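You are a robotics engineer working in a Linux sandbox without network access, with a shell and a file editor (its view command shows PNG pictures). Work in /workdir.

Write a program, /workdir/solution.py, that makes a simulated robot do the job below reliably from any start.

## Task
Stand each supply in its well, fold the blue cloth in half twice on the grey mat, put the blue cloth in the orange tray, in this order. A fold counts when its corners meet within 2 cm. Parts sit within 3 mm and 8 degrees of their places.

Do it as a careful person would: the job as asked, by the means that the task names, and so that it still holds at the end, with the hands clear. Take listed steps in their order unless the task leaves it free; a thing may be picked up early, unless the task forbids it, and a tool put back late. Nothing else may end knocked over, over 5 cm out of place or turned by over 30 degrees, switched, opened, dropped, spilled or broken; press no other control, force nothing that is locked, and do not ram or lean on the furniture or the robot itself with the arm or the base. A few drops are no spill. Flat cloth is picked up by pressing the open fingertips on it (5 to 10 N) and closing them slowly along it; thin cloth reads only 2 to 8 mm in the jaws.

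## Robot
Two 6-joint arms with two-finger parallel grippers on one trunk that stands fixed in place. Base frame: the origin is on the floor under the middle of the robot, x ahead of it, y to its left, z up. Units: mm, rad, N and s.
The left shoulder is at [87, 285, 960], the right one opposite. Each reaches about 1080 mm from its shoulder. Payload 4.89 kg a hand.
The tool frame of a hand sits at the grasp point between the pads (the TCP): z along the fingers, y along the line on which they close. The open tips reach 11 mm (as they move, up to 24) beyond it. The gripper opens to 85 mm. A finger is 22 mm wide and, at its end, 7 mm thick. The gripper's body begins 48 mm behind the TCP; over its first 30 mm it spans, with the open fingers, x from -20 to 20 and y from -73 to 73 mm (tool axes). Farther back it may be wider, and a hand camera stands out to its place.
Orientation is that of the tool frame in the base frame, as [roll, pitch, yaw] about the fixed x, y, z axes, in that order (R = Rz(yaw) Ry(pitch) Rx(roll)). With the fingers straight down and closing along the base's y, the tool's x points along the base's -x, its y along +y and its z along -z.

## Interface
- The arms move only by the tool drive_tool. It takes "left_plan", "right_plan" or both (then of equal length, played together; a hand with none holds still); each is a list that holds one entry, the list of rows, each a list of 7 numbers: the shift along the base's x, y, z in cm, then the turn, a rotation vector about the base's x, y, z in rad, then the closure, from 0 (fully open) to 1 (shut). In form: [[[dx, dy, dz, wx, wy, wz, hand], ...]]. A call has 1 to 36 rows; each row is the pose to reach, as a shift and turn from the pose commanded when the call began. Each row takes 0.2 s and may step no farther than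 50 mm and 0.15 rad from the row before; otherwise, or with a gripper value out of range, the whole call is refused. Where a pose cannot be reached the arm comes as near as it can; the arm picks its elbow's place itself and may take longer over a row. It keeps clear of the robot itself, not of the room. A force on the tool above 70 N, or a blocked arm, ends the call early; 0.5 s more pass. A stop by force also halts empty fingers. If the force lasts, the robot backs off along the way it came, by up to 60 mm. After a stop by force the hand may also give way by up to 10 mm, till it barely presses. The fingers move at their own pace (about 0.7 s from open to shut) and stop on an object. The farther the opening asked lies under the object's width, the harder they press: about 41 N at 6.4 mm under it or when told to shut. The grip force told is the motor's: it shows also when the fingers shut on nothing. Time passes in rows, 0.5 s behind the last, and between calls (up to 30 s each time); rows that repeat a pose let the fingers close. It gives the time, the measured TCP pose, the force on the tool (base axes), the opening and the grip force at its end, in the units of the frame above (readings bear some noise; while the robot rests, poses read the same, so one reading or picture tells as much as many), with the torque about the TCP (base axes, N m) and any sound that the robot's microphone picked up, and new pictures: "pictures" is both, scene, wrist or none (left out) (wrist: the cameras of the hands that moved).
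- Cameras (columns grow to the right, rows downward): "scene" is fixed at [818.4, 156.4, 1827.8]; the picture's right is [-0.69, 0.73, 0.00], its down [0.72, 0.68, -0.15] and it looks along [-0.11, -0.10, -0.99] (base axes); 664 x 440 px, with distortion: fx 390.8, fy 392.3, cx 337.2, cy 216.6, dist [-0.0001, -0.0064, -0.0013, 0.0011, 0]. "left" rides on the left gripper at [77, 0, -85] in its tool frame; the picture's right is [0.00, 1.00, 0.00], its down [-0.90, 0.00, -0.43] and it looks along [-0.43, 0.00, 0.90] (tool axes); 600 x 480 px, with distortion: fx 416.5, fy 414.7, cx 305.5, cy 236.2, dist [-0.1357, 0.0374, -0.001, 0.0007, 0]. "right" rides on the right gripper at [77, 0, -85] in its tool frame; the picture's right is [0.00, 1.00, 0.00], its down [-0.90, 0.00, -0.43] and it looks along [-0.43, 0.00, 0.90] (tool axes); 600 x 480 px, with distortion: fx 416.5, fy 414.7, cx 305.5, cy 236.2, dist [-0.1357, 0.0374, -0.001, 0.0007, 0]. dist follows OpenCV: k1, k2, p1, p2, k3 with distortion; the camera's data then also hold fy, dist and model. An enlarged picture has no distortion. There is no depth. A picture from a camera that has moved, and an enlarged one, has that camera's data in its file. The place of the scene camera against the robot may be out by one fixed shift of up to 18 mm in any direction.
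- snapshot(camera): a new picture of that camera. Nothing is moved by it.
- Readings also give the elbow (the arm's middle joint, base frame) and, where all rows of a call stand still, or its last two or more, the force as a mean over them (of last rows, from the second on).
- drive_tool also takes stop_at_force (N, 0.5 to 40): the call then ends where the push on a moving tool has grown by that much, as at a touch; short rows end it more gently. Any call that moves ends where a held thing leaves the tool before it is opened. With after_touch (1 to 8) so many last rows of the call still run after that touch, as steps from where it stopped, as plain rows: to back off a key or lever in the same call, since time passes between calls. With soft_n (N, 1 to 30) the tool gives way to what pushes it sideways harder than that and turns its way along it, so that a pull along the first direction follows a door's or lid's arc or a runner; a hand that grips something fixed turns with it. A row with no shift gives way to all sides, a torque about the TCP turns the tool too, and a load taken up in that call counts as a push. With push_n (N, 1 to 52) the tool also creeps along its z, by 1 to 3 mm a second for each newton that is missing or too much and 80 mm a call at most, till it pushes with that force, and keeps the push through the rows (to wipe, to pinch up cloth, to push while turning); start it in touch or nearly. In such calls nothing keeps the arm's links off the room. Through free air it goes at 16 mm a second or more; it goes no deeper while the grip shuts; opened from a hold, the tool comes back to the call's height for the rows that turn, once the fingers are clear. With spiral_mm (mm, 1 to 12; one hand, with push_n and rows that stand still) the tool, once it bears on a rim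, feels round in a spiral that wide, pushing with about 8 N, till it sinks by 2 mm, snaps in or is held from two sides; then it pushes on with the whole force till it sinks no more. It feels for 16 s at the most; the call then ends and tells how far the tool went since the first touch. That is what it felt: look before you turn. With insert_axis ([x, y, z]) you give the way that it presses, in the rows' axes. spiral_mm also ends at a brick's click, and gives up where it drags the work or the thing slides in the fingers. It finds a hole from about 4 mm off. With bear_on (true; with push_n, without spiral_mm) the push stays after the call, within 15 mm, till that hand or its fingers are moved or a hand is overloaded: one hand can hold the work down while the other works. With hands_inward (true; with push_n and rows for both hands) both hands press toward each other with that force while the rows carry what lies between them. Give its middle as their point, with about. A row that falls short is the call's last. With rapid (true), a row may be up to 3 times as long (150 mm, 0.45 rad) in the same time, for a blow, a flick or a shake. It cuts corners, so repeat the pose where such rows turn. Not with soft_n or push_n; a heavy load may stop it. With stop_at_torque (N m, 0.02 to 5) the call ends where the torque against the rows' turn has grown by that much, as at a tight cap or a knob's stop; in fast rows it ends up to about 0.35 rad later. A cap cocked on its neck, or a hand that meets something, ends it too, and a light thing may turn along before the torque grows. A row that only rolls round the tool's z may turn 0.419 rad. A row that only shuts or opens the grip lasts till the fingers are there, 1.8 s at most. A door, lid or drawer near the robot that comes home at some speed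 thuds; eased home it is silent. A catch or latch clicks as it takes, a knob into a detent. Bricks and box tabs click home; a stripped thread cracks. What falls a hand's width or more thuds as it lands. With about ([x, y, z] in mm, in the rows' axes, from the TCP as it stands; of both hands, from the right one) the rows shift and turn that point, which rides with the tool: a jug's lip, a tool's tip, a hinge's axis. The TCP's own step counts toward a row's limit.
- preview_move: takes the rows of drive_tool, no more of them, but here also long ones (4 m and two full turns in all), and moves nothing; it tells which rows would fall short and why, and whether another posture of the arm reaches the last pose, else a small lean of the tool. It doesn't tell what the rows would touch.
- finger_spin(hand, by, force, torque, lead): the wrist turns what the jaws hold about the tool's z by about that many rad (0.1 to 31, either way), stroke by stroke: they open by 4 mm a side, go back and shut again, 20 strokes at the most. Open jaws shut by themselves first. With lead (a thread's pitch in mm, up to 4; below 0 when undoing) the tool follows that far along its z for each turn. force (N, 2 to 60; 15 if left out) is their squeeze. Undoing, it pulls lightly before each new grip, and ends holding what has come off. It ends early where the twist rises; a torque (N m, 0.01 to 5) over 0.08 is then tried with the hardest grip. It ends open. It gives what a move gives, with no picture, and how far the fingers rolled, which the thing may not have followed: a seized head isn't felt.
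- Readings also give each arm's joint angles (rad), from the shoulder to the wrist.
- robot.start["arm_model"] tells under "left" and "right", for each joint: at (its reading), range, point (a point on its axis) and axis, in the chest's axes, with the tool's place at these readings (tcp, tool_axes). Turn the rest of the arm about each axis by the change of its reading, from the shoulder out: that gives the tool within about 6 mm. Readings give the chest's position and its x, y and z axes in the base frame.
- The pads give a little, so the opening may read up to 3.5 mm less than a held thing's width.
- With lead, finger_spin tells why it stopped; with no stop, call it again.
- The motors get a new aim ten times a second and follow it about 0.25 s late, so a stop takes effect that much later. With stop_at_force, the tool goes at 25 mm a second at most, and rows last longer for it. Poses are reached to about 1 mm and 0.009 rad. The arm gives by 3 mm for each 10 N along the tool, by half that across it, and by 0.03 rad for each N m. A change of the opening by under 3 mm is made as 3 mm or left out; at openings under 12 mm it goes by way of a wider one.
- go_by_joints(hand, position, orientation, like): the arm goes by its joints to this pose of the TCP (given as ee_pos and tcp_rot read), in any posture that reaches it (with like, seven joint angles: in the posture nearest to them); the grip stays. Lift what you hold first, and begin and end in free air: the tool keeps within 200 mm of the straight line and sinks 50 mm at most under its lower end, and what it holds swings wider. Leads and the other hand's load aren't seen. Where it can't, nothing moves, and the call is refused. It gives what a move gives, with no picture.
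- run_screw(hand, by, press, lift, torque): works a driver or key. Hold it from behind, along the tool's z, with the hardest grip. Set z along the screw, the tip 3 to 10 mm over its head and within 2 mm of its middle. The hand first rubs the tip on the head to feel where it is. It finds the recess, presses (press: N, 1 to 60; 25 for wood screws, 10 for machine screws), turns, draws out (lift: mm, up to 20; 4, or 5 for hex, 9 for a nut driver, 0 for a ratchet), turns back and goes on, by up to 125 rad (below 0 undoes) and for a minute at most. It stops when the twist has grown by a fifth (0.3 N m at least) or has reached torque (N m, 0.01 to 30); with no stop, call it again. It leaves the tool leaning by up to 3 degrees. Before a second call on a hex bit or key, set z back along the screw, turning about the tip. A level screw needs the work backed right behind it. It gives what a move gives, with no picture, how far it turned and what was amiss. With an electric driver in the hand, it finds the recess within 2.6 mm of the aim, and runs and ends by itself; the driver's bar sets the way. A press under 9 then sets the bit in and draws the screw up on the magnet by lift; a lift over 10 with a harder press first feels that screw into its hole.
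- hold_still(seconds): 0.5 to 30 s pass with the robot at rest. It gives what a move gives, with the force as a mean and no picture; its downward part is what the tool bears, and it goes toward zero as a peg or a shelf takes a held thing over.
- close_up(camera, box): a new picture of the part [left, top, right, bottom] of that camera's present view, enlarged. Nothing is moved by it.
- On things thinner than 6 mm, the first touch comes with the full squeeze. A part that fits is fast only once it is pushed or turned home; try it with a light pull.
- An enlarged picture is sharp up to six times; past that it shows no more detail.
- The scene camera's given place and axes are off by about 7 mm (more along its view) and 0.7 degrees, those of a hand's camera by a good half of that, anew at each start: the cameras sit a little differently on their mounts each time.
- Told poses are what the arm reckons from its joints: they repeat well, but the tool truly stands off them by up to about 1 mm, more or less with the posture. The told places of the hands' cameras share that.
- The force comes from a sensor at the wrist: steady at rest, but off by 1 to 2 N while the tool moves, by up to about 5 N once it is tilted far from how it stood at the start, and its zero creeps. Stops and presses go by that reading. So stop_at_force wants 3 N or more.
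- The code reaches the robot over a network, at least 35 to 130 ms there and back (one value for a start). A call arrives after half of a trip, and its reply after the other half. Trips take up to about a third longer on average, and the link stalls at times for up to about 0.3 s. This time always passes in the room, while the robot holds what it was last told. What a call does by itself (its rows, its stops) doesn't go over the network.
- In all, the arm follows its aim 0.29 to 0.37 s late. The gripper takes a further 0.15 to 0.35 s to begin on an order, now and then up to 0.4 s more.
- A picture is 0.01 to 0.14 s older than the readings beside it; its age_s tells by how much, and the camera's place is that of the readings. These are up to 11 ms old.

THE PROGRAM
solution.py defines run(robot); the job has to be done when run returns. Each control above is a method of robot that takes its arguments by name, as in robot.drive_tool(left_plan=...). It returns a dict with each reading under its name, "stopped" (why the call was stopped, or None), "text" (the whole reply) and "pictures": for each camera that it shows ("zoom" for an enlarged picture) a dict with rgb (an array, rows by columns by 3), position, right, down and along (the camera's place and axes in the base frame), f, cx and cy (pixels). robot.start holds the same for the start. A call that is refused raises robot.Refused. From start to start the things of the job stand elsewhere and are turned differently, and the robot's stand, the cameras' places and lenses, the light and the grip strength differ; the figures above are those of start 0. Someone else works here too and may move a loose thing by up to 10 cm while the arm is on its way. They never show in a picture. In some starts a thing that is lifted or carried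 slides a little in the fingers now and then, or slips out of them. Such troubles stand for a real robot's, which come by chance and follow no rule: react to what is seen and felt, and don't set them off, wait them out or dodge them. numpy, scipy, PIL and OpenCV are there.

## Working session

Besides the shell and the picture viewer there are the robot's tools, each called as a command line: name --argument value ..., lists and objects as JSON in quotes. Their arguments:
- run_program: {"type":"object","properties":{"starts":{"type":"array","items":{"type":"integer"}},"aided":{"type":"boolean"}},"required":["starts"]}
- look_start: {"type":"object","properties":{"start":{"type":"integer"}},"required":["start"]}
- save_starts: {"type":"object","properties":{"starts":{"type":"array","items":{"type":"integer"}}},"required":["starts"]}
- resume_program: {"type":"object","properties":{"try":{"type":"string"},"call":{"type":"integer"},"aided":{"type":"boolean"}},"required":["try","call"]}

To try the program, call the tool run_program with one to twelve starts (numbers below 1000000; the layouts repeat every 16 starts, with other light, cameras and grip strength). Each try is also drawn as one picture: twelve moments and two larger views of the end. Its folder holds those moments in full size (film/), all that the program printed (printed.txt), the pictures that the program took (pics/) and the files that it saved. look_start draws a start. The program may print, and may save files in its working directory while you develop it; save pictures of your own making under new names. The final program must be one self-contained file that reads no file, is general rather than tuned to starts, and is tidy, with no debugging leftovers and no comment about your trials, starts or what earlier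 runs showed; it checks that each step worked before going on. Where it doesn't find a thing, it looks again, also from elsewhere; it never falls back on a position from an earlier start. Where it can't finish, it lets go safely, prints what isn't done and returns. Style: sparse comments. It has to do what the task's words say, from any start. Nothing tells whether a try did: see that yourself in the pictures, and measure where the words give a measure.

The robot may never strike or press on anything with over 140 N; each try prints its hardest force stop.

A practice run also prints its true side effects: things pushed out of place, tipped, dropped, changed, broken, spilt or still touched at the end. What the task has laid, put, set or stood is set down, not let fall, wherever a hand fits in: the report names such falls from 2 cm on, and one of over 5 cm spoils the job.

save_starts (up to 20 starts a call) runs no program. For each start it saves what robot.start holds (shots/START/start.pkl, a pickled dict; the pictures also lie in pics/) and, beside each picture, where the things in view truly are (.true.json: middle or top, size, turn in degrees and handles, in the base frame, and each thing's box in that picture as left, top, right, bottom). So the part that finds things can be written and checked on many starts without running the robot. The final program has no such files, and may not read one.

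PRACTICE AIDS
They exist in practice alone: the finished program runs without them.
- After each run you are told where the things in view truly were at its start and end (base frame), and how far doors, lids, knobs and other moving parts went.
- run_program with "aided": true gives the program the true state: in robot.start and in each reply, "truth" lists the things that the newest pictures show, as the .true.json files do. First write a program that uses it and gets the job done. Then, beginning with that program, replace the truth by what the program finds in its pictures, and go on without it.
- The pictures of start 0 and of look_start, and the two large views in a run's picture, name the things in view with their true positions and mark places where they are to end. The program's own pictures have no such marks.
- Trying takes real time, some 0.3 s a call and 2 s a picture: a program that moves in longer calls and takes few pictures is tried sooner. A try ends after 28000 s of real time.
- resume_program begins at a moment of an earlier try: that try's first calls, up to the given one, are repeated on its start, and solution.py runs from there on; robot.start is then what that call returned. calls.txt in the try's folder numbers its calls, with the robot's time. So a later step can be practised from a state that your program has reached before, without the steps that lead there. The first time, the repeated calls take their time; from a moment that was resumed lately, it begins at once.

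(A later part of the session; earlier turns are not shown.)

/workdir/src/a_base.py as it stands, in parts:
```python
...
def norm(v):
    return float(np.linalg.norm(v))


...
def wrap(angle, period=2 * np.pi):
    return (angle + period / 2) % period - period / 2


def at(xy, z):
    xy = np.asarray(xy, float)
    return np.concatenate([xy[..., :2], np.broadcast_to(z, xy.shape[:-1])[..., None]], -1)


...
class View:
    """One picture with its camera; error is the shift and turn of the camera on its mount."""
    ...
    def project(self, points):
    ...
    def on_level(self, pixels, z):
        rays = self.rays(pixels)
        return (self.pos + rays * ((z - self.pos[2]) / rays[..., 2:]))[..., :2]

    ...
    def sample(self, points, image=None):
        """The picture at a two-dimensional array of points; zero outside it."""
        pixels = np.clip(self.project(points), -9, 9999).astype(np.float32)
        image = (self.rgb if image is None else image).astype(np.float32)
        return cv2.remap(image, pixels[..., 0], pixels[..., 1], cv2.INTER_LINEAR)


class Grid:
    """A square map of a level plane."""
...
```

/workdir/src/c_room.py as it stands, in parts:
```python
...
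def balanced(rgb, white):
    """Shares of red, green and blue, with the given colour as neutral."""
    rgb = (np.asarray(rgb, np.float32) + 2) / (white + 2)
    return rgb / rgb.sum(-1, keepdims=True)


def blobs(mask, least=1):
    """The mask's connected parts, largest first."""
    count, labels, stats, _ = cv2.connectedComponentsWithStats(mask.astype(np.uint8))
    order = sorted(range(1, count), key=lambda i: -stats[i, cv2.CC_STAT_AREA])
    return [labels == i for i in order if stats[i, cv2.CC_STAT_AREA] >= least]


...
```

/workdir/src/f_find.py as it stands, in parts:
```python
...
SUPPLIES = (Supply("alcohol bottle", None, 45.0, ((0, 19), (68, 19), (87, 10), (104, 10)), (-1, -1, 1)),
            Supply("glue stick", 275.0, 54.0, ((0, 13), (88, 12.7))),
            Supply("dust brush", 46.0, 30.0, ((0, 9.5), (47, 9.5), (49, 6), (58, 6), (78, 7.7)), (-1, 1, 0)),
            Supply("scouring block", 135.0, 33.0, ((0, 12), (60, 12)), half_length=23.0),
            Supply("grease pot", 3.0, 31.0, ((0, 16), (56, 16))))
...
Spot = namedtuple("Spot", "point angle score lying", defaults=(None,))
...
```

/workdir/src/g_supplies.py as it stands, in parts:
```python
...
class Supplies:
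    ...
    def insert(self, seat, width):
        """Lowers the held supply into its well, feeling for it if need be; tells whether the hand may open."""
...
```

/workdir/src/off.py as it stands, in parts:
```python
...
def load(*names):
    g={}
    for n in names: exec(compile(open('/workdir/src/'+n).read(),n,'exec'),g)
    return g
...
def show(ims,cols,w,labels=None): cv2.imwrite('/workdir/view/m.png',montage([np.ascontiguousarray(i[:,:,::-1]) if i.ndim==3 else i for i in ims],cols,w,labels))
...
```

run_program --starts '[53,54,55,68]' --aided true

```text
start 53: the program ran to its end; ended at 692 s after 303 calls; force stops 0; side effects: none; picture: runs/041_start53/film.png
truly, at the start (base frame, mm): glue stick middle [771.0, 306.0, 784.0], turned 52.0 degrees; small alcohol bottle middle [735.0, 197.0, 793.0], turned -2.0 degrees; grease pot middle [708.0, 483.0, 768.0], turned -30.0 degrees; dust brush middle [827.0, 461.0, 779.0], turned -52.0 degrees; scouring block middle [696.0, 377.0, 770.0], turned 158.0 degrees; blue cloth middle [908.0, -4.0, 760.0], its own corners [[872.0, 100.0, 743.0], [911.0, 12.0, 743.0], [1003.0, -34.0, 743.0], [819.0, -42.0, 743.0]], 31% lying open; grey mat top [865.0, 0.0, 742.0], turned -90.0 degrees; care tray top [850.0, -320.0, 744.0], turned -90.0 degrees
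truly, at the end (base frame, mm): glue stick middle [788.0, 373.0, 753.0], turned 90.0 degrees; small alcohol bottle middle [735.0, 197.0, 793.0], turned -2.0 degrees; grease pot middle [708.0, 483.0, 768.0], turned -30.0 degrees; dust brush middle [827.0, 461.0, 779.0], turned -52.0 degrees; scouring block middle [696.0, 377.0, 770.0], turned 158.0 degrees; blue cloth middle [908.0, -4.0, 760.0], its own corners [[872.0, 100.0, 743.0], [911.0, 12.0, 743.0], [1003.0, -34.0, 743.0], [819.0, -42.0, 743.0]], 31% lying open; grey mat top [865.0, 0.0, 742.0], turned -90.0 degrees; care tray top [850.0, -320.0, 744.0], turned -90.0 degrees

start 54: the program ran to its end; ended at 725 s after 220 calls; force stops 0; side effects: none; picture: runs/041_start54/film.png
truly, at the start (base frame, mm): glue stick middle [797.0, 190.0, 784.0], turned -104.0 degrees; small alcohol bottle middle [690.0, 417.0, 792.0], turned -92.0 degrees; grease pot middle [694.0, 339.0, 768.0], turned -96.0 degrees; dust brush middle [646.0, 245.0, 779.0], turned -93.0 degrees; scouring block middle [785.0, 288.0, 770.0], turned -160.0 degrees; blue cloth middle [774.0, -30.0, 761.0], its own corners [[764.0, 78.0, 743.0], [785.0, -15.0, 743.0], [860.0, -85.0, 743.0], [682.0, -43.0, 743.0]], 30% lying open; grey mat top [815.0, -50.0, 742.0], turned -90.0 degrees; care tray top [800.0, -370.0, 744.0], turned -90.0 degrees; orange tray middle [800.0, -370.0, 751.0], turned -90.0 degrees
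truly, at the end (base frame, mm): glue stick middle [798.0, 320.0, 758.0], turned -130.0 degrees; small alcohol bottle middle [695.0, 409.0, 792.0], turned -102.0 degrees; grease pot middle [694.0, 339.0, 768.0], turned -96.0 degrees; dust brush middle [668.0, 242.0, 779.0], turned -127.0 degrees; scouring block middle [784.0, 287.0, 770.0], turned -159.0 degrees; blue cloth middle [774.0, -30.0, 761.0], its own corners [[764.0, 78.0, 743.0], [785.0, -15.0, 743.0], [860.0, -85.0, 743.0], [682.0, -43.0, 743.0]], 30% lying open; grey mat top [815.0, -50.0, 742.0], turned -90.0 degrees; care tray top [800.0, -370.0, 744.0], turned -90.0 degrees; orange tray middle [800.0, -370.0, 751.0], turned -90.0 degrees

start 55: the program ran to its end; ended at 745 s after 317 calls; force stops 0; side effects: none; picture: runs/041_start55/film.png
truly, at the start (base frame, mm): glue stick middle [852.0, 297.0, 784.0], turned 159.0 degrees; small alcohol bottle middle [743.0, 312.0, 792.0], turned 167.0 degrees; grease pot middle [729.0, 189.0, 768.0], turned 4.0 degrees; dust brush middle [691.0, 273.0, 779.0], turned -114.0 degrees; scouring block middle [757.0, 388.0, 770.0], turned 93.0 degrees; blue cloth middle [865.0, -102.0, 759.0], its own corners [[881.0, 14.0, 744.0], [892.0, -81.0, 743.0], [944.0, -158.0, 743.0], [764.0, -114.0, 743.0]], 32% lying open; grey mat top [865.0, -100.0, 742.0], turned -90.0 degrees; care tray top [850.0, -420.0, 744.0], turned -90.0 degrees; orange tray middle [850.0, -420.0, 751.0], turned -90.0 degrees
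truly, at the end (base frame, mm): glue stick middle [909.0, 334.0, 792.0], turned 153.0 degrees; small alcohol bottle middle [807.0, 271.0, 759.0], turned -123.0 degrees; grease pot middle [910.0, 234.0, 776.0], turned 6.0 degrees; dust brush middle [691.0, 273.0, 779.0], turned -114.0 degrees; scouring block middle [757.0, 388.0, 770.0], turned 93.0 degrees; blue cloth middle [865.0, -102.0, 759.0], its own corners [[881.0, 14.0, 744.0], [892.0, -81.0, 743.0], [944.0, -158.0, 743.0], [764.0, -114.0, 743.0]], 32% lying open; care tray top [850.0, -420.0, 744.0], turned -90.0 degrees

start 68: the program ran to its end; ended at 862 s after 301 calls; force stops 0; side effects: none; picture: runs/041_start68/film.png
truly, at the start (base frame, mm): glue stick middle [947.0, -231.0, 784.0], turned -8.0 degrees; small alcohol bottle middle [741.0, -318.0, 792.0], turned -26.0 degrees; grease pot middle [693.0, -275.0, 768.0], turned 82.0 degrees; dust brush middle [826.0, -261.0, 779.0], turned -168.0 degrees; scouring block middle [874.0, -82.0, 770.0], turned -144.0 degrees; blue cloth middle [601.0, -594.0, 759.0], its own corners [[692.0, -513.0, 743.0], [635.0, -599.0, 743.0], [606.0, -702.0, 746.0], [533.0, -524.0, 743.0]], 33% lying open; grey mat top [576.0, -576.0, 742.0], turned -135.0 degrees; care tray top [339.0, -792.0, 744.0], turned -135.0 degrees
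truly, at the end (base frame, mm): glue stick middle [947.0, -231.0, 784.0], turned -8.0 degrees; small alcohol bottle middle [758.0, -272.0, 792.0], turned -172.0 degrees; grease pot middle [650.0, -307.0, 756.0], turned 70.0 degrees; dust brush middle [819.0, -198.0, 779.0], turned 60.0 degrees; scouring block middle [874.0, -82.0, 770.0], turned -144.0 degrees; blue cloth middle [601.0, -594.0, 759.0], its own corners [[692.0, -513.0, 743.0], [635.0, -599.0, 743.0], [606.0, -702.0, 746.0], [533.0, -524.0, 743.0]], 33% lying open; grey mat top [576.0, -576.0, 742.0], turned -135.0 degrees; care tray top [339.0, -792.0, 744.0], turned -135.0 degrees
```

```bash
cd /workdir && cat > sl.sh <<'E'
#!/bin/bash
# sl.sh run_start from count
grep -v "\] spot \|\] mat\|table edge\|TRIM\|close \|felt" runs/$1/log.txt | sed "s/Spot(point=array//; s/np.float64//g; s/\(\.[0-9][0-9]\)[0-9]*/\1/g; s/array//g; s/  */ /g" | cut -c1-140 | tail -n +${2:-1} | head -${3:-30}
E
chmod +x sl.sh; for s in 53 54; do echo == $s; ./sl.sh 041_start$s 1 22; done; echo == 55;  ./sl.sh 041_start55 1 62 | grep -v "gripped:\|carried\|lower"; echo == 68; ./sl.sh 041_start68 1 75 | grep -v "gripped:\|carried\|lower"
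```

```text
== 53
[77] COURSE glue stick 2.05 [771.08 306.94 793.99 0. 0. 0. ] [910.30 433.70 793.99 0. 0. 0. ] 26
[95|77.4] gripped: L(768.9 305.5 793.9;-0.00 -0.00 0.00) F(-0.5 -0.1 0.4) w25.9 
[97] TRUE glue stick [771.0, 306.0, 784.0] 52.0 tilt 0
[104] FUMBLE glue stick [842.82 372.95 841.99 0. 0.5 0. ]
[104|85.0] carried: L(842.1 372.9 891.7;-0.00 0.50 0.00) F(-0.9 0.5 0.0) w0.0 
[106] TRUE glue stick [788.0, 373.0, 753.0] 90.0 tilt 90
[109] TRUE glue stick [788.0, 373.0, 753.0] 90.0 tilt 90
[129] lying glue stick ([792.19, 372.91 ]), angle=(0.0), score=0.56, lying=(0, (13.0)))
[135] COURSE glue stick 0.0
[147] down ([785.19, 374.91 ]), angle=(0.0), score=0.55, lying=(30, (13.0)))
[148] down ([785.19, 374.91 ]), angle=(1.38e-17), score=0.52, lying=(30, (13.0)))
[148] righting (([783.19, 374.91 , 778.99, 0. , 0. , -0. ]), ([771.14, 339.94, 748.99, 0. , -0. , 0. ]))
[154|117.4] gripped lying: L(783.3 374.5 778.7;-0.00 0.00 0.00) F(0.0 -0.1 0.3) w0.0 
[155] TRUE glue stick [788.0, 373.0, 753.0] 90.0 tilt 90
[159] TRUE glue stick [788.0, 373.0, 753.0] 90.0 tilt 90
[174] lying glue stick ([793.19, 371.90]), angle=(0.0), score=0.54, lying=(0, (13.0)))
[182] COURSE glue stick 0.0
[195] down ([786.19, 374.90]), angle=(0.0), score=0.53, lying=(30, (13.0)))
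[195] down ([785.69, 374.90]), angle=(1.38e-17), score=0.51, lying=(30, (13.0)))
[195] righting (([787.69, 374.90, 778.99, 0. , -0. , -0. ]), ([771.14, 339.94, 748.99, 0. , 0. , 0. ]))
[203|151.7] gripped lying: L(787.2 374.5 779.5;-0.00 -0.00 0.00) F(-0.2 0.0 0.1) w0.0 
[204] TRUE glue stick [788.0, 373.0, 753.0] 90.0 tilt 90
== 54
[76] COURSE dust brush 2.03 [646.30 243.95 769.59 -0.26 0. -0. ] [860.34 235.97 769.59 -0.26 0. -0. ] 19.0
[99|75.5] gripped: L(644.9 243.8 769.5;-0.26 -0.00 0.00) F(-0.6 0.2 0.5) w18.8 
[100] TRUE dust brush [645.0, 244.0, 779.0] -93.0 tilt 0
[109] FUMBLE dust brush [746.57 240.18 817.59 -0.26 0.48 -0.12]
[109|83.5] carried: L(746.1 240.4 867.6;-0.26 0.48 -0.13) F(-1.1 -0.5 0.7) w0.0 
[111] TRUE dust brush [715.0, 248.0, 749.0] -104.0 tilt 90
[114] TRUE dust brush [715.0, 248.0, 749.0] -104.0 tilt 90
[134] lying dust brush ([715.28, 247.28]), angle=(2.88), score=0.55, lying=(0, (9.5)))
[137] COURSE dust brush 0.0
[150] down ([715.28, 247.28]), angle=(6.08), score=0.54, lying=(0, (9.5)))
[151] down ([715.78, 251.78]), angle=(6.12), score=0.55, lying=(0, (9.5)))
[151] righting (([699.01, 254.55 , 749.59, -0.16, -0. , 0. ]), ([669.32, 239.06, 748.59, -0.16, 0. , -0. ]))
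[158|113.5] gripped lying: L(698.5 254.3 749.6;-0.16 -0.00 0.00) F(-0.1 -0.3 0.6) w18.4 
[159] TRUE dust brush [716.0, 251.0, 749.0] -103.0 tilt 90
[166] TRUE dust brush [688.0, 235.0, 749.0] -102.0 tilt 90
[184] lying dust brush ([689.35 , 234.16]), angle=(2.88), score=0.50, lying=(0, (9.5)))
[188] COURSE dust brush 0.0
[200] down ([689.35 , 239.16]), angle=(6.18), score=0.53, lying=(0, (9.5)))
[200] down ([689.35 , 239.16]), angle=(6.16), score=0.54, lying=(0, (9.5)))
[200] righting (([672.47, 241.25, 748.59, -0.12, -0.44, 0.05]), ([669.32, 239.06, 761.59, -0.12, 1.11, -0.13]))
[207|147.7] gripped lying: L(672.6 241.4 748.7;-0.12 -0.44 0.06) F(0.3 0.4 0.2) w19.2 
[208] TRUE dust brush [689.0, 238.0, 749.0] -105.0 tilt 90
== 55
[74] COURSE grease pot 2.04 [729.15 188.72 771. -0.26 0. -0. ] [910.18 233.58 771. -0.26 0. -0. ] 32
[98] TRUE grease pot [729.0, 189.0, 768.0] 4.0 tilt 0
[104] FUMBLE grease pot [772.39 199.59 819. -0.26 0.48 -0.12]
[105] TRUE grease pot [783.0, 196.0, 768.0] 6.0 tilt 0
[109] TRUE grease pot [783.0, 196.0, 768.0] 6.0 tilt 0
[133] lying grease pot ([780.16, 199.68]), angle=(5.27), score=0.32, lying=(25, (16.0)))
[134] COURSE grease pot 2.04 [783.16 195.68 771. -0.26 0. -0. ] [910.18 233.58 771. -0.26 0. -0. ] 32
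[154] TRUE grease pot [783.0, 196.0, 768.0] 6.0 tilt 0
[159] TRUE grease pot [910.0, 234.0, 815.0] 6.0 tilt 0
[165] TRUE grease pot [910.0, 234.0, 776.0] 6.0 tilt 0
[181] COURSE glue stick 2.06 [852.23 295.63 794. 0. 0. 0. ] [910.26 333.58 794. -0. 0. 0. ] 26
[200] TRUE glue stick [852.0, 295.0, 784.0] 158.0 tilt 0
[206] FUMBLE glue stick [870.82 307.92 842. 0. -0.5 -0. ]
[207] TRUE glue stick [849.0, 304.0, 784.0] 154.0 tilt 0
[210] TRUE glue stick [849.0, 304.0, 784.0] 154.0 tilt 0
[224] lying glue stick ([838.24, 307.64]), angle=(1.56), score=0.14, lying=(25, (13.0)))
[230] COURSE glue stick 2.06 [848.24 301.63 794. -0. 0. 0. ] [910.26 333.58 794. -0. 0. 0. ] 26
[250] TRUE glue stick [849.0, 302.0, 784.0] 153.0 tilt 0
[253] TRUE glue stick [910.0, 333.0, 831.0] 153.0 tilt 0
[259] TRUE glue stick [909.0, 334.0, 792.0] 153.0 tilt 0
[274] COURSE alcohol bottle 2.41 [742.24 311.71 785. 0. 0. 0. ] [910.22 285.58 785. -1.30 0. -0. ] 38
[295] TRUE alcohol bottle [743.0, 311.0, 792.0] 167.0 tilt 0
[302] FUMBLE alcohol bottle [779.30 305.83 833. -0.28 -0.48 0.13]
[303] TRUE alcohol bottle [818.0, 285.0, 759.0] -107.0 tilt 90
[307] TRUE alcohol bottle [818.0, 285.0, 759.0] -107.0 tilt 90
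[325] lying alcohol bottle ([823.24, 305.65]), angle=(2.63), score=0.32, lying=(0, (19.0)))
[333] COURSE alcohol bottle 0.0
[333] TRAVEL TROUBLE goal {'left': ([845.57, 302.30, 878.47 , -0.14, -0.44 , 0.06]), 'right': ([ 489.83, -419.92, 1040. , 0. , 0. , 0. ])}
[349] down ([828.24, 307.65]), angle=(2.73), score=0.40, lying=(0, (19.0)))
[350] down ([831.24, 307.65]), angle=(2.69), score=0.31, lying=(0, (19.0)))
[351] righting (([844.80, 301.24, 750. , 2.7 , 0.54, -0.25]), ([721.15, 189.73 , 777. , 0.3 , 0.92, 0.28]))
[359|254.4] gripped lying: L(845.0 301.0 780.5;2.70 0.54 -0.26) F(1.3 -0.7 1.1) w52.4 stopped in row 6 (left hand) 
[361] TRUE alcohol bottle [818.0, 285.0, 759.0] -111.0 tilt 90
[364] TRUE alcohol bottle [820.0, 287.0, 759.0] 63.0 tilt 90
[385] lying alcohol bottle ([828.24, 312.65 ]), angle=(2.76), score=0.34, lying=(0, (19.0)))
[391] COURSE alcohol bottle 0.0
[391] TRAVEL TROUBLE goal {'left': ([850.61, 309.52, 878.47 , -0.13, -0.44, 0.06]), 'right': ([ 489.83, -419.92, 1040. , 0. , 0. , 0. ])}
[407] down ([834.24, 311.65 ]), angle=(2.76), score=0.41, lying=(15, (19.0)))
[408] down ([836.74, 309.15 ]), angle=(2.76), score=0.33, lying=(0, (19.0)))
[409] righting (([850.66, 303.56, 750. , 2.76 , 0.55, -0.22]), ([721.15, 189.73 , 777. , 0.36 , 0.90, 0.34]))
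[416|298.3] gripped lying: L(850.8 303.7 780.6;2.76 0.55 -0.22) F(0.9 -0.4 1.1) w52.4 stopped in row 6 (left hand) 
[417] TRUE alcohol bottle [820.0, 287.0, 759.0] 63.0 tilt 90
[421] TRUE alcohol bottle [820.0, 287.0, 759.0] 63.0 tilt 90
[446] lying alcohol bottle ([827.24, 311.65 ]), angle=(2.76), score=0.32, lying=(0, (19.0)))
[452] COURSE alcohol bottle 0.0
[452] TRAVEL TROUBLE goal {'left': ([849.60, 308.49 , 878.47 , -0.14 , -0.44, 0.06]), 'right': ([ 489.83, -419.92, 1040. , 0. , 0. , 0. ])}
[467] down ([834.24, 311.65 ]), angle=(2.76), score=0.41, lying=(15, (19.0)))
[468] down ([834.74, 315.15 ]), angle=(2.84), score=0.33, lying=(15, (19.0)))
[468] righting (([849.07, 310.69, 765. , 2.84 , 0. , -0. ]), ([771.19, 239.69, 750. , 2.84 , -0. , 0. ]))
[481|344.5] gripped lying: L(849.3 310.2 773.8;2.84 0.00 -0.00) F(0.4 -0.9 0.6) w0.0 
== 68
[68] COURSE dust brush 2.06 [ 824.68 -260.41 769.4 0. 0. 0. ] [ 811.37 -403.97 769.4 -0. 0. 0. ] 19.0
[93] TRUE dust brush [826.0, -260.0, 779.0] -168.0 tilt 0
[99] FUMBLE dust brush [ 816.64 -346.3 817.4 -0. -0.5 0. ]
[100] TRUE dust brush [866.0, -279.0, 764.0] 24.0 tilt 65
[103] TRUE dust brush [866.0, -279.0, 764.0] 24.0 tilt 65
[118] lying dust brush ([ 869.25 , -279.47]), angle=(5.04), score=0.38, lying=(0, (9.5)))
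[124] COURSE dust brush 0.0
[124] TRAVEL TROUBLE goal {'left': ([ 489.9, 419.9, 1039.8, 0. , 0. , 0. ]), 'right': ([ 891.49, -275.60, 877.87 , 0.17, -0.43, -0.07])}
[124] TRAVEL TROUBLE goal {'left': ([ 489.9, 419.9, 1039.8, 0. , 0. , 0. ]), 'right': ([ 881.97, -260.81, 877.87 , 0.97, -0.25, -0.36])}
[124] TRAVEL TROUBLE goal {'left': ([ 489.9, 419.9, 1039.8, 0. , 0. , 0. ]), 'right': ([ 887.52, -292.73, 877.87 , -0.62, -0.36 , 0.26])}
[136] down ([ 878.25 , -273.47]), angle=(8.14), score=0.40, lying=(0, (9.5)))
[136] down ([ 877.75 , -273.97]), angle=(8.16), score=0.39, lying=(0, (9.5)))
[136] righting None
[151] lying dust brush ([ 870.66, -278.05]), angle=(5.04), score=0.38, lying=(0, (9.5)))
[154] COURSE dust brush 0.0
[154] TRAVEL TROUBLE goal {'left': ([ 489.9, 419.9, 1039.8, 0. , 0. , 0. ]), 'right': ([ 892.90, -274.16 , 877.87 , 0.17, -0.43, -0.07])}
[154] TRAVEL TROUBLE goal {'left': ([ 489.9, 419.9, 1039.8, 0. , 0. , 0. ]), 'right': ([ 883.36, -259.38, 877.87 , 0.97, -0.25 , -0.36])}
[154] TRAVEL TROUBLE goal {'left': ([ 489.9, 419.9, 1039.8, 0. , 0. , 0. ]), 'right': ([ 888.95, -291.29, 877.87 , -0.62, -0.36 , 0.26])}
[167] down ([ 878.66, -273.05]), angle=(8.14), score=0.39, lying=(0, (9.5)))
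[168] down ([ 878.16, -274.05]), angle=(8.14), score=0.38, lying=(0, (9.5)))
[168] righting None
[187] lying dust brush ([ 868.53, -271.69]), angle=(5.04), score=0.35, lying=(0, (9.5)))
[190] COURSE dust brush 0.0
[190] TRAVEL TROUBLE goal {'left': ([ 489.9, 419.9, 1039.8, 0. , 0. , 0. ]), 'right': ([ 890.74, -267.61, 877.87 , 0.18, -0.43, -0.08 ])}
[190] TRAVEL TROUBLE goal {'left': ([ 489.9, 419.9, 1039.8, 0. , 0. , 0. ]), 'right': ([ 881.08, -252.92, 877.87 , 0.98, -0.24, -0.37 ])}
[190] TRAVEL TROUBLE goal {'left': ([ 489.9, 419.9, 1039.8, 0. , 0. , 0. ]), 'right': ([ 886.93, -284.78, 877.87 , -0.61, -0.36, 0.25])}
[206] down ([ 862.53, -277.69]), angle=(8.04), score=0.39, lying=(0, (9.5)))
[207] down ([ 862.53, -280.19]), angle=(8.02), score=0.39, lying=(15, (9.5)))
[207] righting (([ 865.34, -296.96, 763.4 , 1.73, 0. , -0. ]), ([ 819.68, -197.49 , 748.4 , 1.73, -0. , 0. ]))
[212|156.9] gripped lying: R(865.3 -297.2 763.1;1.73 0.00 -0.00) F(0.3 -0.2 0.0) w18.7 
[214] TRUE dust brush [863.0, -279.0, 764.0] 24.0 tilt 66
[219] TRUE dust brush [817.0, -179.0, 794.0] 24.0 tilt 66
[225] TRUE dust brush [820.0, -178.0, 749.0] 6.0 tilt 90
[243] lying dust brush ([ 819.66, -177.69]), angle=(4.8), score=0.52, lying=(0, (9.5)))
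[248] COURSE dust brush 0.0
[248] TRAVEL TROUBLE goal {'left': ([ 489.9, 419.9, 1039.8, 0. , 0. , 0. ]), 'right': ([ 841.17, -170.82, 877.87 , 0.30, -0.42, -0.13])}
[248] TRAVEL TROUBLE goal {'left': ([ 489.9, 419.9, 1039.8, 0. , 0. , 0. ]), 'right': ([ 829.73 , -157.47, 877.87 , 1.10, -0.19, -0.39])}
[248] TRAVEL TROUBLE goal {'left': ([ 489.9, 419.9, 1039.8, 0. , 0. , 0. ]), 'right': ([ 839.57, -188.34, 877.87 , -0.49, -0.39, 0.21 ])}
[263] down ([ 819.66, -177.69]), angle=(8.0), score=0.50, lying=(0, (9.5)))
[263] down ([ 819.66, -178.19]), angle=(7.94), score=0.50, lying=(0, (9.5)))
[263] righting (([ 821.12, -195.12, 748.4 , -1.48, 0.05, -0.59]), ([ 819.68, -197.49 , 761.4 , -1.48, -0.08, 0.96]))
[275|206.6] gripped lying: R(821.1 -194.8 756.2;-1.48 0.05 -0.59) F(2.4 -0.9 -0.8) w0.0 
[276] TRUE dust brush [863.0, -227.0, 749.0] 31.0 tilt 90
[280] TRUE dust brush [863.0, -227.0, 749.0] 31.0 tilt 90
[298] lying dust brush ([ 864.96, -227.15 ]), angle=(5.27), score=0.48, lying=(0, (9.5)))
[303] COURSE dust brush 0.0
[303] TRAVEL TROUBLE goal {'left': ([ 489.9, 419.9, 1039.8, 0. , 0. , 0. ]), 'right': ([ 886.92, -221.88, 877.87 , 0.23, -0.43, -0.10])}
[303] TRAVEL TROUBLE goal {'left': ([ 489.9, 419.9, 1039.8, 0. , 0. , 0. ]), 'right': ([ 876.48, -207.73, 877.87 , 1.03, -0.22, -0.38])}
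[303] TRAVEL TROUBLE goal {'left': ([ 489.9, 419.9, 1039.8, 0. , 0. , 0. ]), 'right': ([ 884.03, -239.23, 877.87 , -0.56, -0.37, 0.23])}
[318] down ([ 861.96, -226.15 ]), angle=(8.48), score=0.51, lying=(0, (9.5)))
[319] down ([ 862.46, -226.15 ]), angle=(8.44), score=0.50, lying=(0, (9.5)))
[319] righting (([ 871.86, -240.31, 748.4 , 2.15, 0.44, -0.66]), ([ 819.68, -197.49 , 761.4 , 2.15, -0.42, 0.64]))
[326|243.5] gripped lying: R(871.6 -240.6 748.7;2.15 0.44 -0.67) F(2.0 -1.5 0.7) w18.7 
[328] TRUE dust brush [863.0, -227.0, 749.0] 31.0 tilt 90
[334] TRUE dust brush [820.0, -197.0, 824.0] 61.0 tilt 178
[341] TRUE dust brush [819.0, -198.0, 779.0] 60.0 tilt 180
[360] lying dust brush ([ 832.40, -194.65]), angle=(0.36), score=0.19, lying=(0, (9.5)))
[364] COURSE alcohol bottle 2.06 [ 739.17 -317.76 784.4 -0. 0. 0. ] [ 880.60 -333.20 784.4 -0. 0. 0. ] 38
[386] TRUE alcohol bottle [741.0, -318.0, 792.0] -26.0 tilt 0
[391] FUMBLE alcohol bottle [ 791.40 -323.15 832.4 -0. 0.5 -0. ]
[393] TRUE alcohol bottle [775.0, -229.0, 759.0] -112.0 tilt 90
[395] TRUE alcohol bottle [775.0, -229.0, 759.0] -112.0 tilt 90
[415] lying alcohol bottle ([ 761.02, -240.67]), angle=(2.76), score=0.46, lying=(25, (19.0)))
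[429] lying dust brush ([ 818.97, -196.78]), angle=(3.71), score=0.24, lying=(25, (9.5)))
[439] COURSE alcohol bottle 0.0
[460] down ([ 774.02, -227.67]), angle=(2.76), score=0.45, lying=(30, (19.0)))
[460] down ([ 773.02, -227.67]), angle=(2.76), score=0.41, lying=(0, (19.0)))
[460] righting (([ 786.95 , -233.25, 749.4 , 2.76 , 0.74, -0.29]), ([ 749.03, -268.26, 776.4 , 2.76 , -0.71, 0.28]))
[471|342.6] gripped lying: R(787.1 -233.6 749.9;2.77 0.74 -0.29) F(0.6 -1.2 1.9) w37.7 
```

```bash
cd /workdir && cat > /tmp/d.py <<'E'
import sys; sys.path.insert(0,'/workdir/src')
from off import *
g=load('a_base.py','b_plan.py','c_room.py','d_see.py','e_cloth.py','f_find.py','g_supplies.py','dbg.py'); globals().update(g)
def downs(runs):
  for run in runs:
   for d in sorted(glob.glob(f'/workdir/runs/{run}_start*')):
    last=None
    for f in sorted(glob.glob(d+'/k*down.pkl')):
        vs,white,name,table,T,fall=pickle.load(open(f,'rb'))
        t=[t for t in T if name in t['name']]
        if not t: continue
        t=t[0]; p=np.array(t['centre']); v=View(*vs[0])
        if (last is not None and norm(p-last)<3) or norm(p[:2]-v.on_level(v.c,740))>60: continue
        last=p; yield f,v,white,[s for s in SUPPLIES if s.name==name][0],table,t,fall
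if __name__=='__main__':
  ims=[];lab=[]
  for f,v,white,sp,table,t,fall in downs(sys.argv[1:]):
    ims.append(cv2.getRectSubPix(v.rgb,(300,300),tuple(v.project(np.array(t['centre']))))); lab.append(f[-16:-9]+f" {t['tilt']}")
  show(ims,5,340,lab)
E
python3 /tmp/d.py 041
```

```text
(no output)
```

View /workdir/view/m.png

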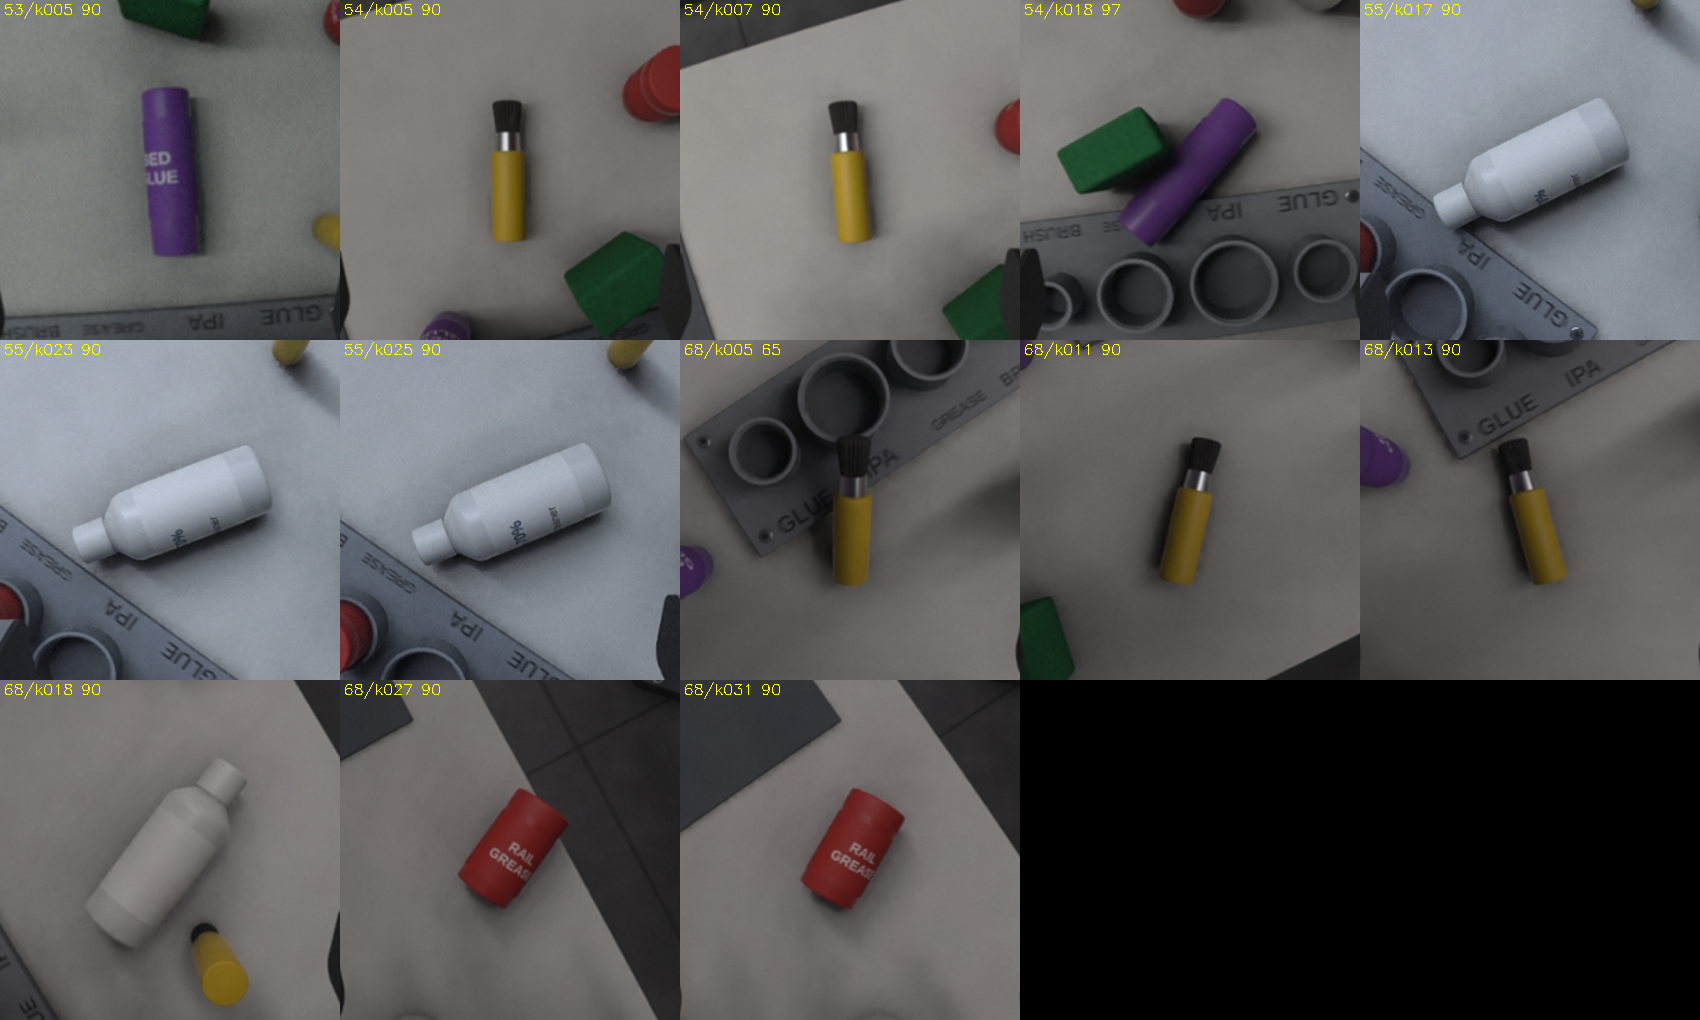

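```bash
cd /workdir && cat > /tmp/e.py <<'E'
exec(open('/tmp/d.py').read().split("if __name__")[0])
ims=[]
for f,v,white,sp,table,t,fall in downs(['041']):
    p=np.array(t['centre']); grid=Grid(p,70,0.25)
    rgb=v.sample(at(grid.points,p[2]))/white[v.camera]
    if sp.hue is None: 
        if '68' not in f: continue
        a=2.76
    else:
        h,s,val=cv2.split(cv2.cvtColor(np.float32(rgb),cv2.COLOR_RGB2HSV))
        m=blobs((s>0.35)&(abs(wrap(h-sp.hue,360))<18))[0]
        c,sides,deg=cv2.minAreaRect(np.float32(grid.points[m])); a=np.radians(deg+90*(sides[1]>sides[0]))
    g2=Grid(p,60,0.25,a); im=v.sample(at(g2.points,p[2])); ims.append(np.uint8(np.clip(im[120:360]*1.5,0,255)))
    if sp.hue is not None:
        sh=balanced(im,white[v.camera]); sat=np.ptp(sh,axis=-1); top=np.percentile(sat[220:260,200:280],70)
        m=sat[150:330]>top/2
        w=np.array([np.ptp(np.flatnonzero(col))/4 if col.any() else 0 for col in m.T])
        print(f[-16:-9],sp.name[:5],np.round(np.array(c)-p[:2],1),np.round(sides,1),round(a,2),np.round(w[:480].reshape(-1,20).mean(1),1)[2:-2])
show(ims,4,480)
E
python3 /tmp/e.py
```

```text
53/k005 glue  [1.  0.3] [25.4 90. ] 3.14 [ 4.6 23.2 24.1 24.6 24.5 26.  26.  26.  23.7 24.5 22.  18.3 25.6 25.8 25.9 25.  24.4 24.3 18.9  0. ]
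54/k005 dust  [13.9 -4.5] [20.  53.1] 2.9 [ 0.   0.7 17.4 18.  18.2 18.2 18.4 18.5 18.5 18.4 18.3 18.1  3.8  0.   0.   0.   0.   0.   0.   0. ]
54/k007 dust  [14.6 -3.8] [20.  53.1] 2.94 [ 0.   2.1 17.9 18.2 18.2 18.2 18.2 18.3 18.5 18.5 18.5 18.   2.4  0.   0.   0.   0.   0.   0.   0. ]
54/k018 glue  [ 1.  -0.7] [26.8 90.4] 2.27 [ 6.  23.8 24.4 24.8 26.8 36.  35.7 35.7 35.3 34.6 32.1 25.8 25.8 25.7 25.6 24.4 23.1 22.9 16.4  0. ]
68/k005 dust  [-3.8 14.3] [20.7 49.1] 1.76 [ 0.   0.   0.   0.   0.   0.   0.   0.  14.6 18.8 18.4 18.2 17.9 17.7 17.3 17.  16.7  9.5  0.   0. ]
68/k011 dust  [-2.  14.3] [21.1 52.9] 1.68 [ 0.   0.   0.   0.   0.   0.   0.   4.3 18.7 18.7 18.9 18.8 19.  18.8 18.9 18.5 18.6 17.4  0.7  0. ]
68/k013 dust  [-7.9 12.9] [20.9 53. ] 2.1 [ 0.   0.   0.   0.   0.   0.   0.   1.5 17.9 18.3 18.5 18.6 18.6 18.6 18.5 18.5 18.4 17.9  2.5  0. ]
68/k027 greas [-1.1  1.1] [33.3 61. ] 2.8 [ 0.   0.   0.   0.  17.6 30.7 31.9 32.2 30.2 31.6 32.2 32.2 32.2 31.3 31.7 31.3  6.6  0.   0.   0. ]
68/k031 greas [-0.6  1.1] [33.2 60.7] 2.8 [ 0.   0.   0.   0.  19.  30.7 32.  32.2 29.9 31.2 32.2 32.2 32.2 31.2 31.5 30.7  3.9  0.   0.   0. ]
```

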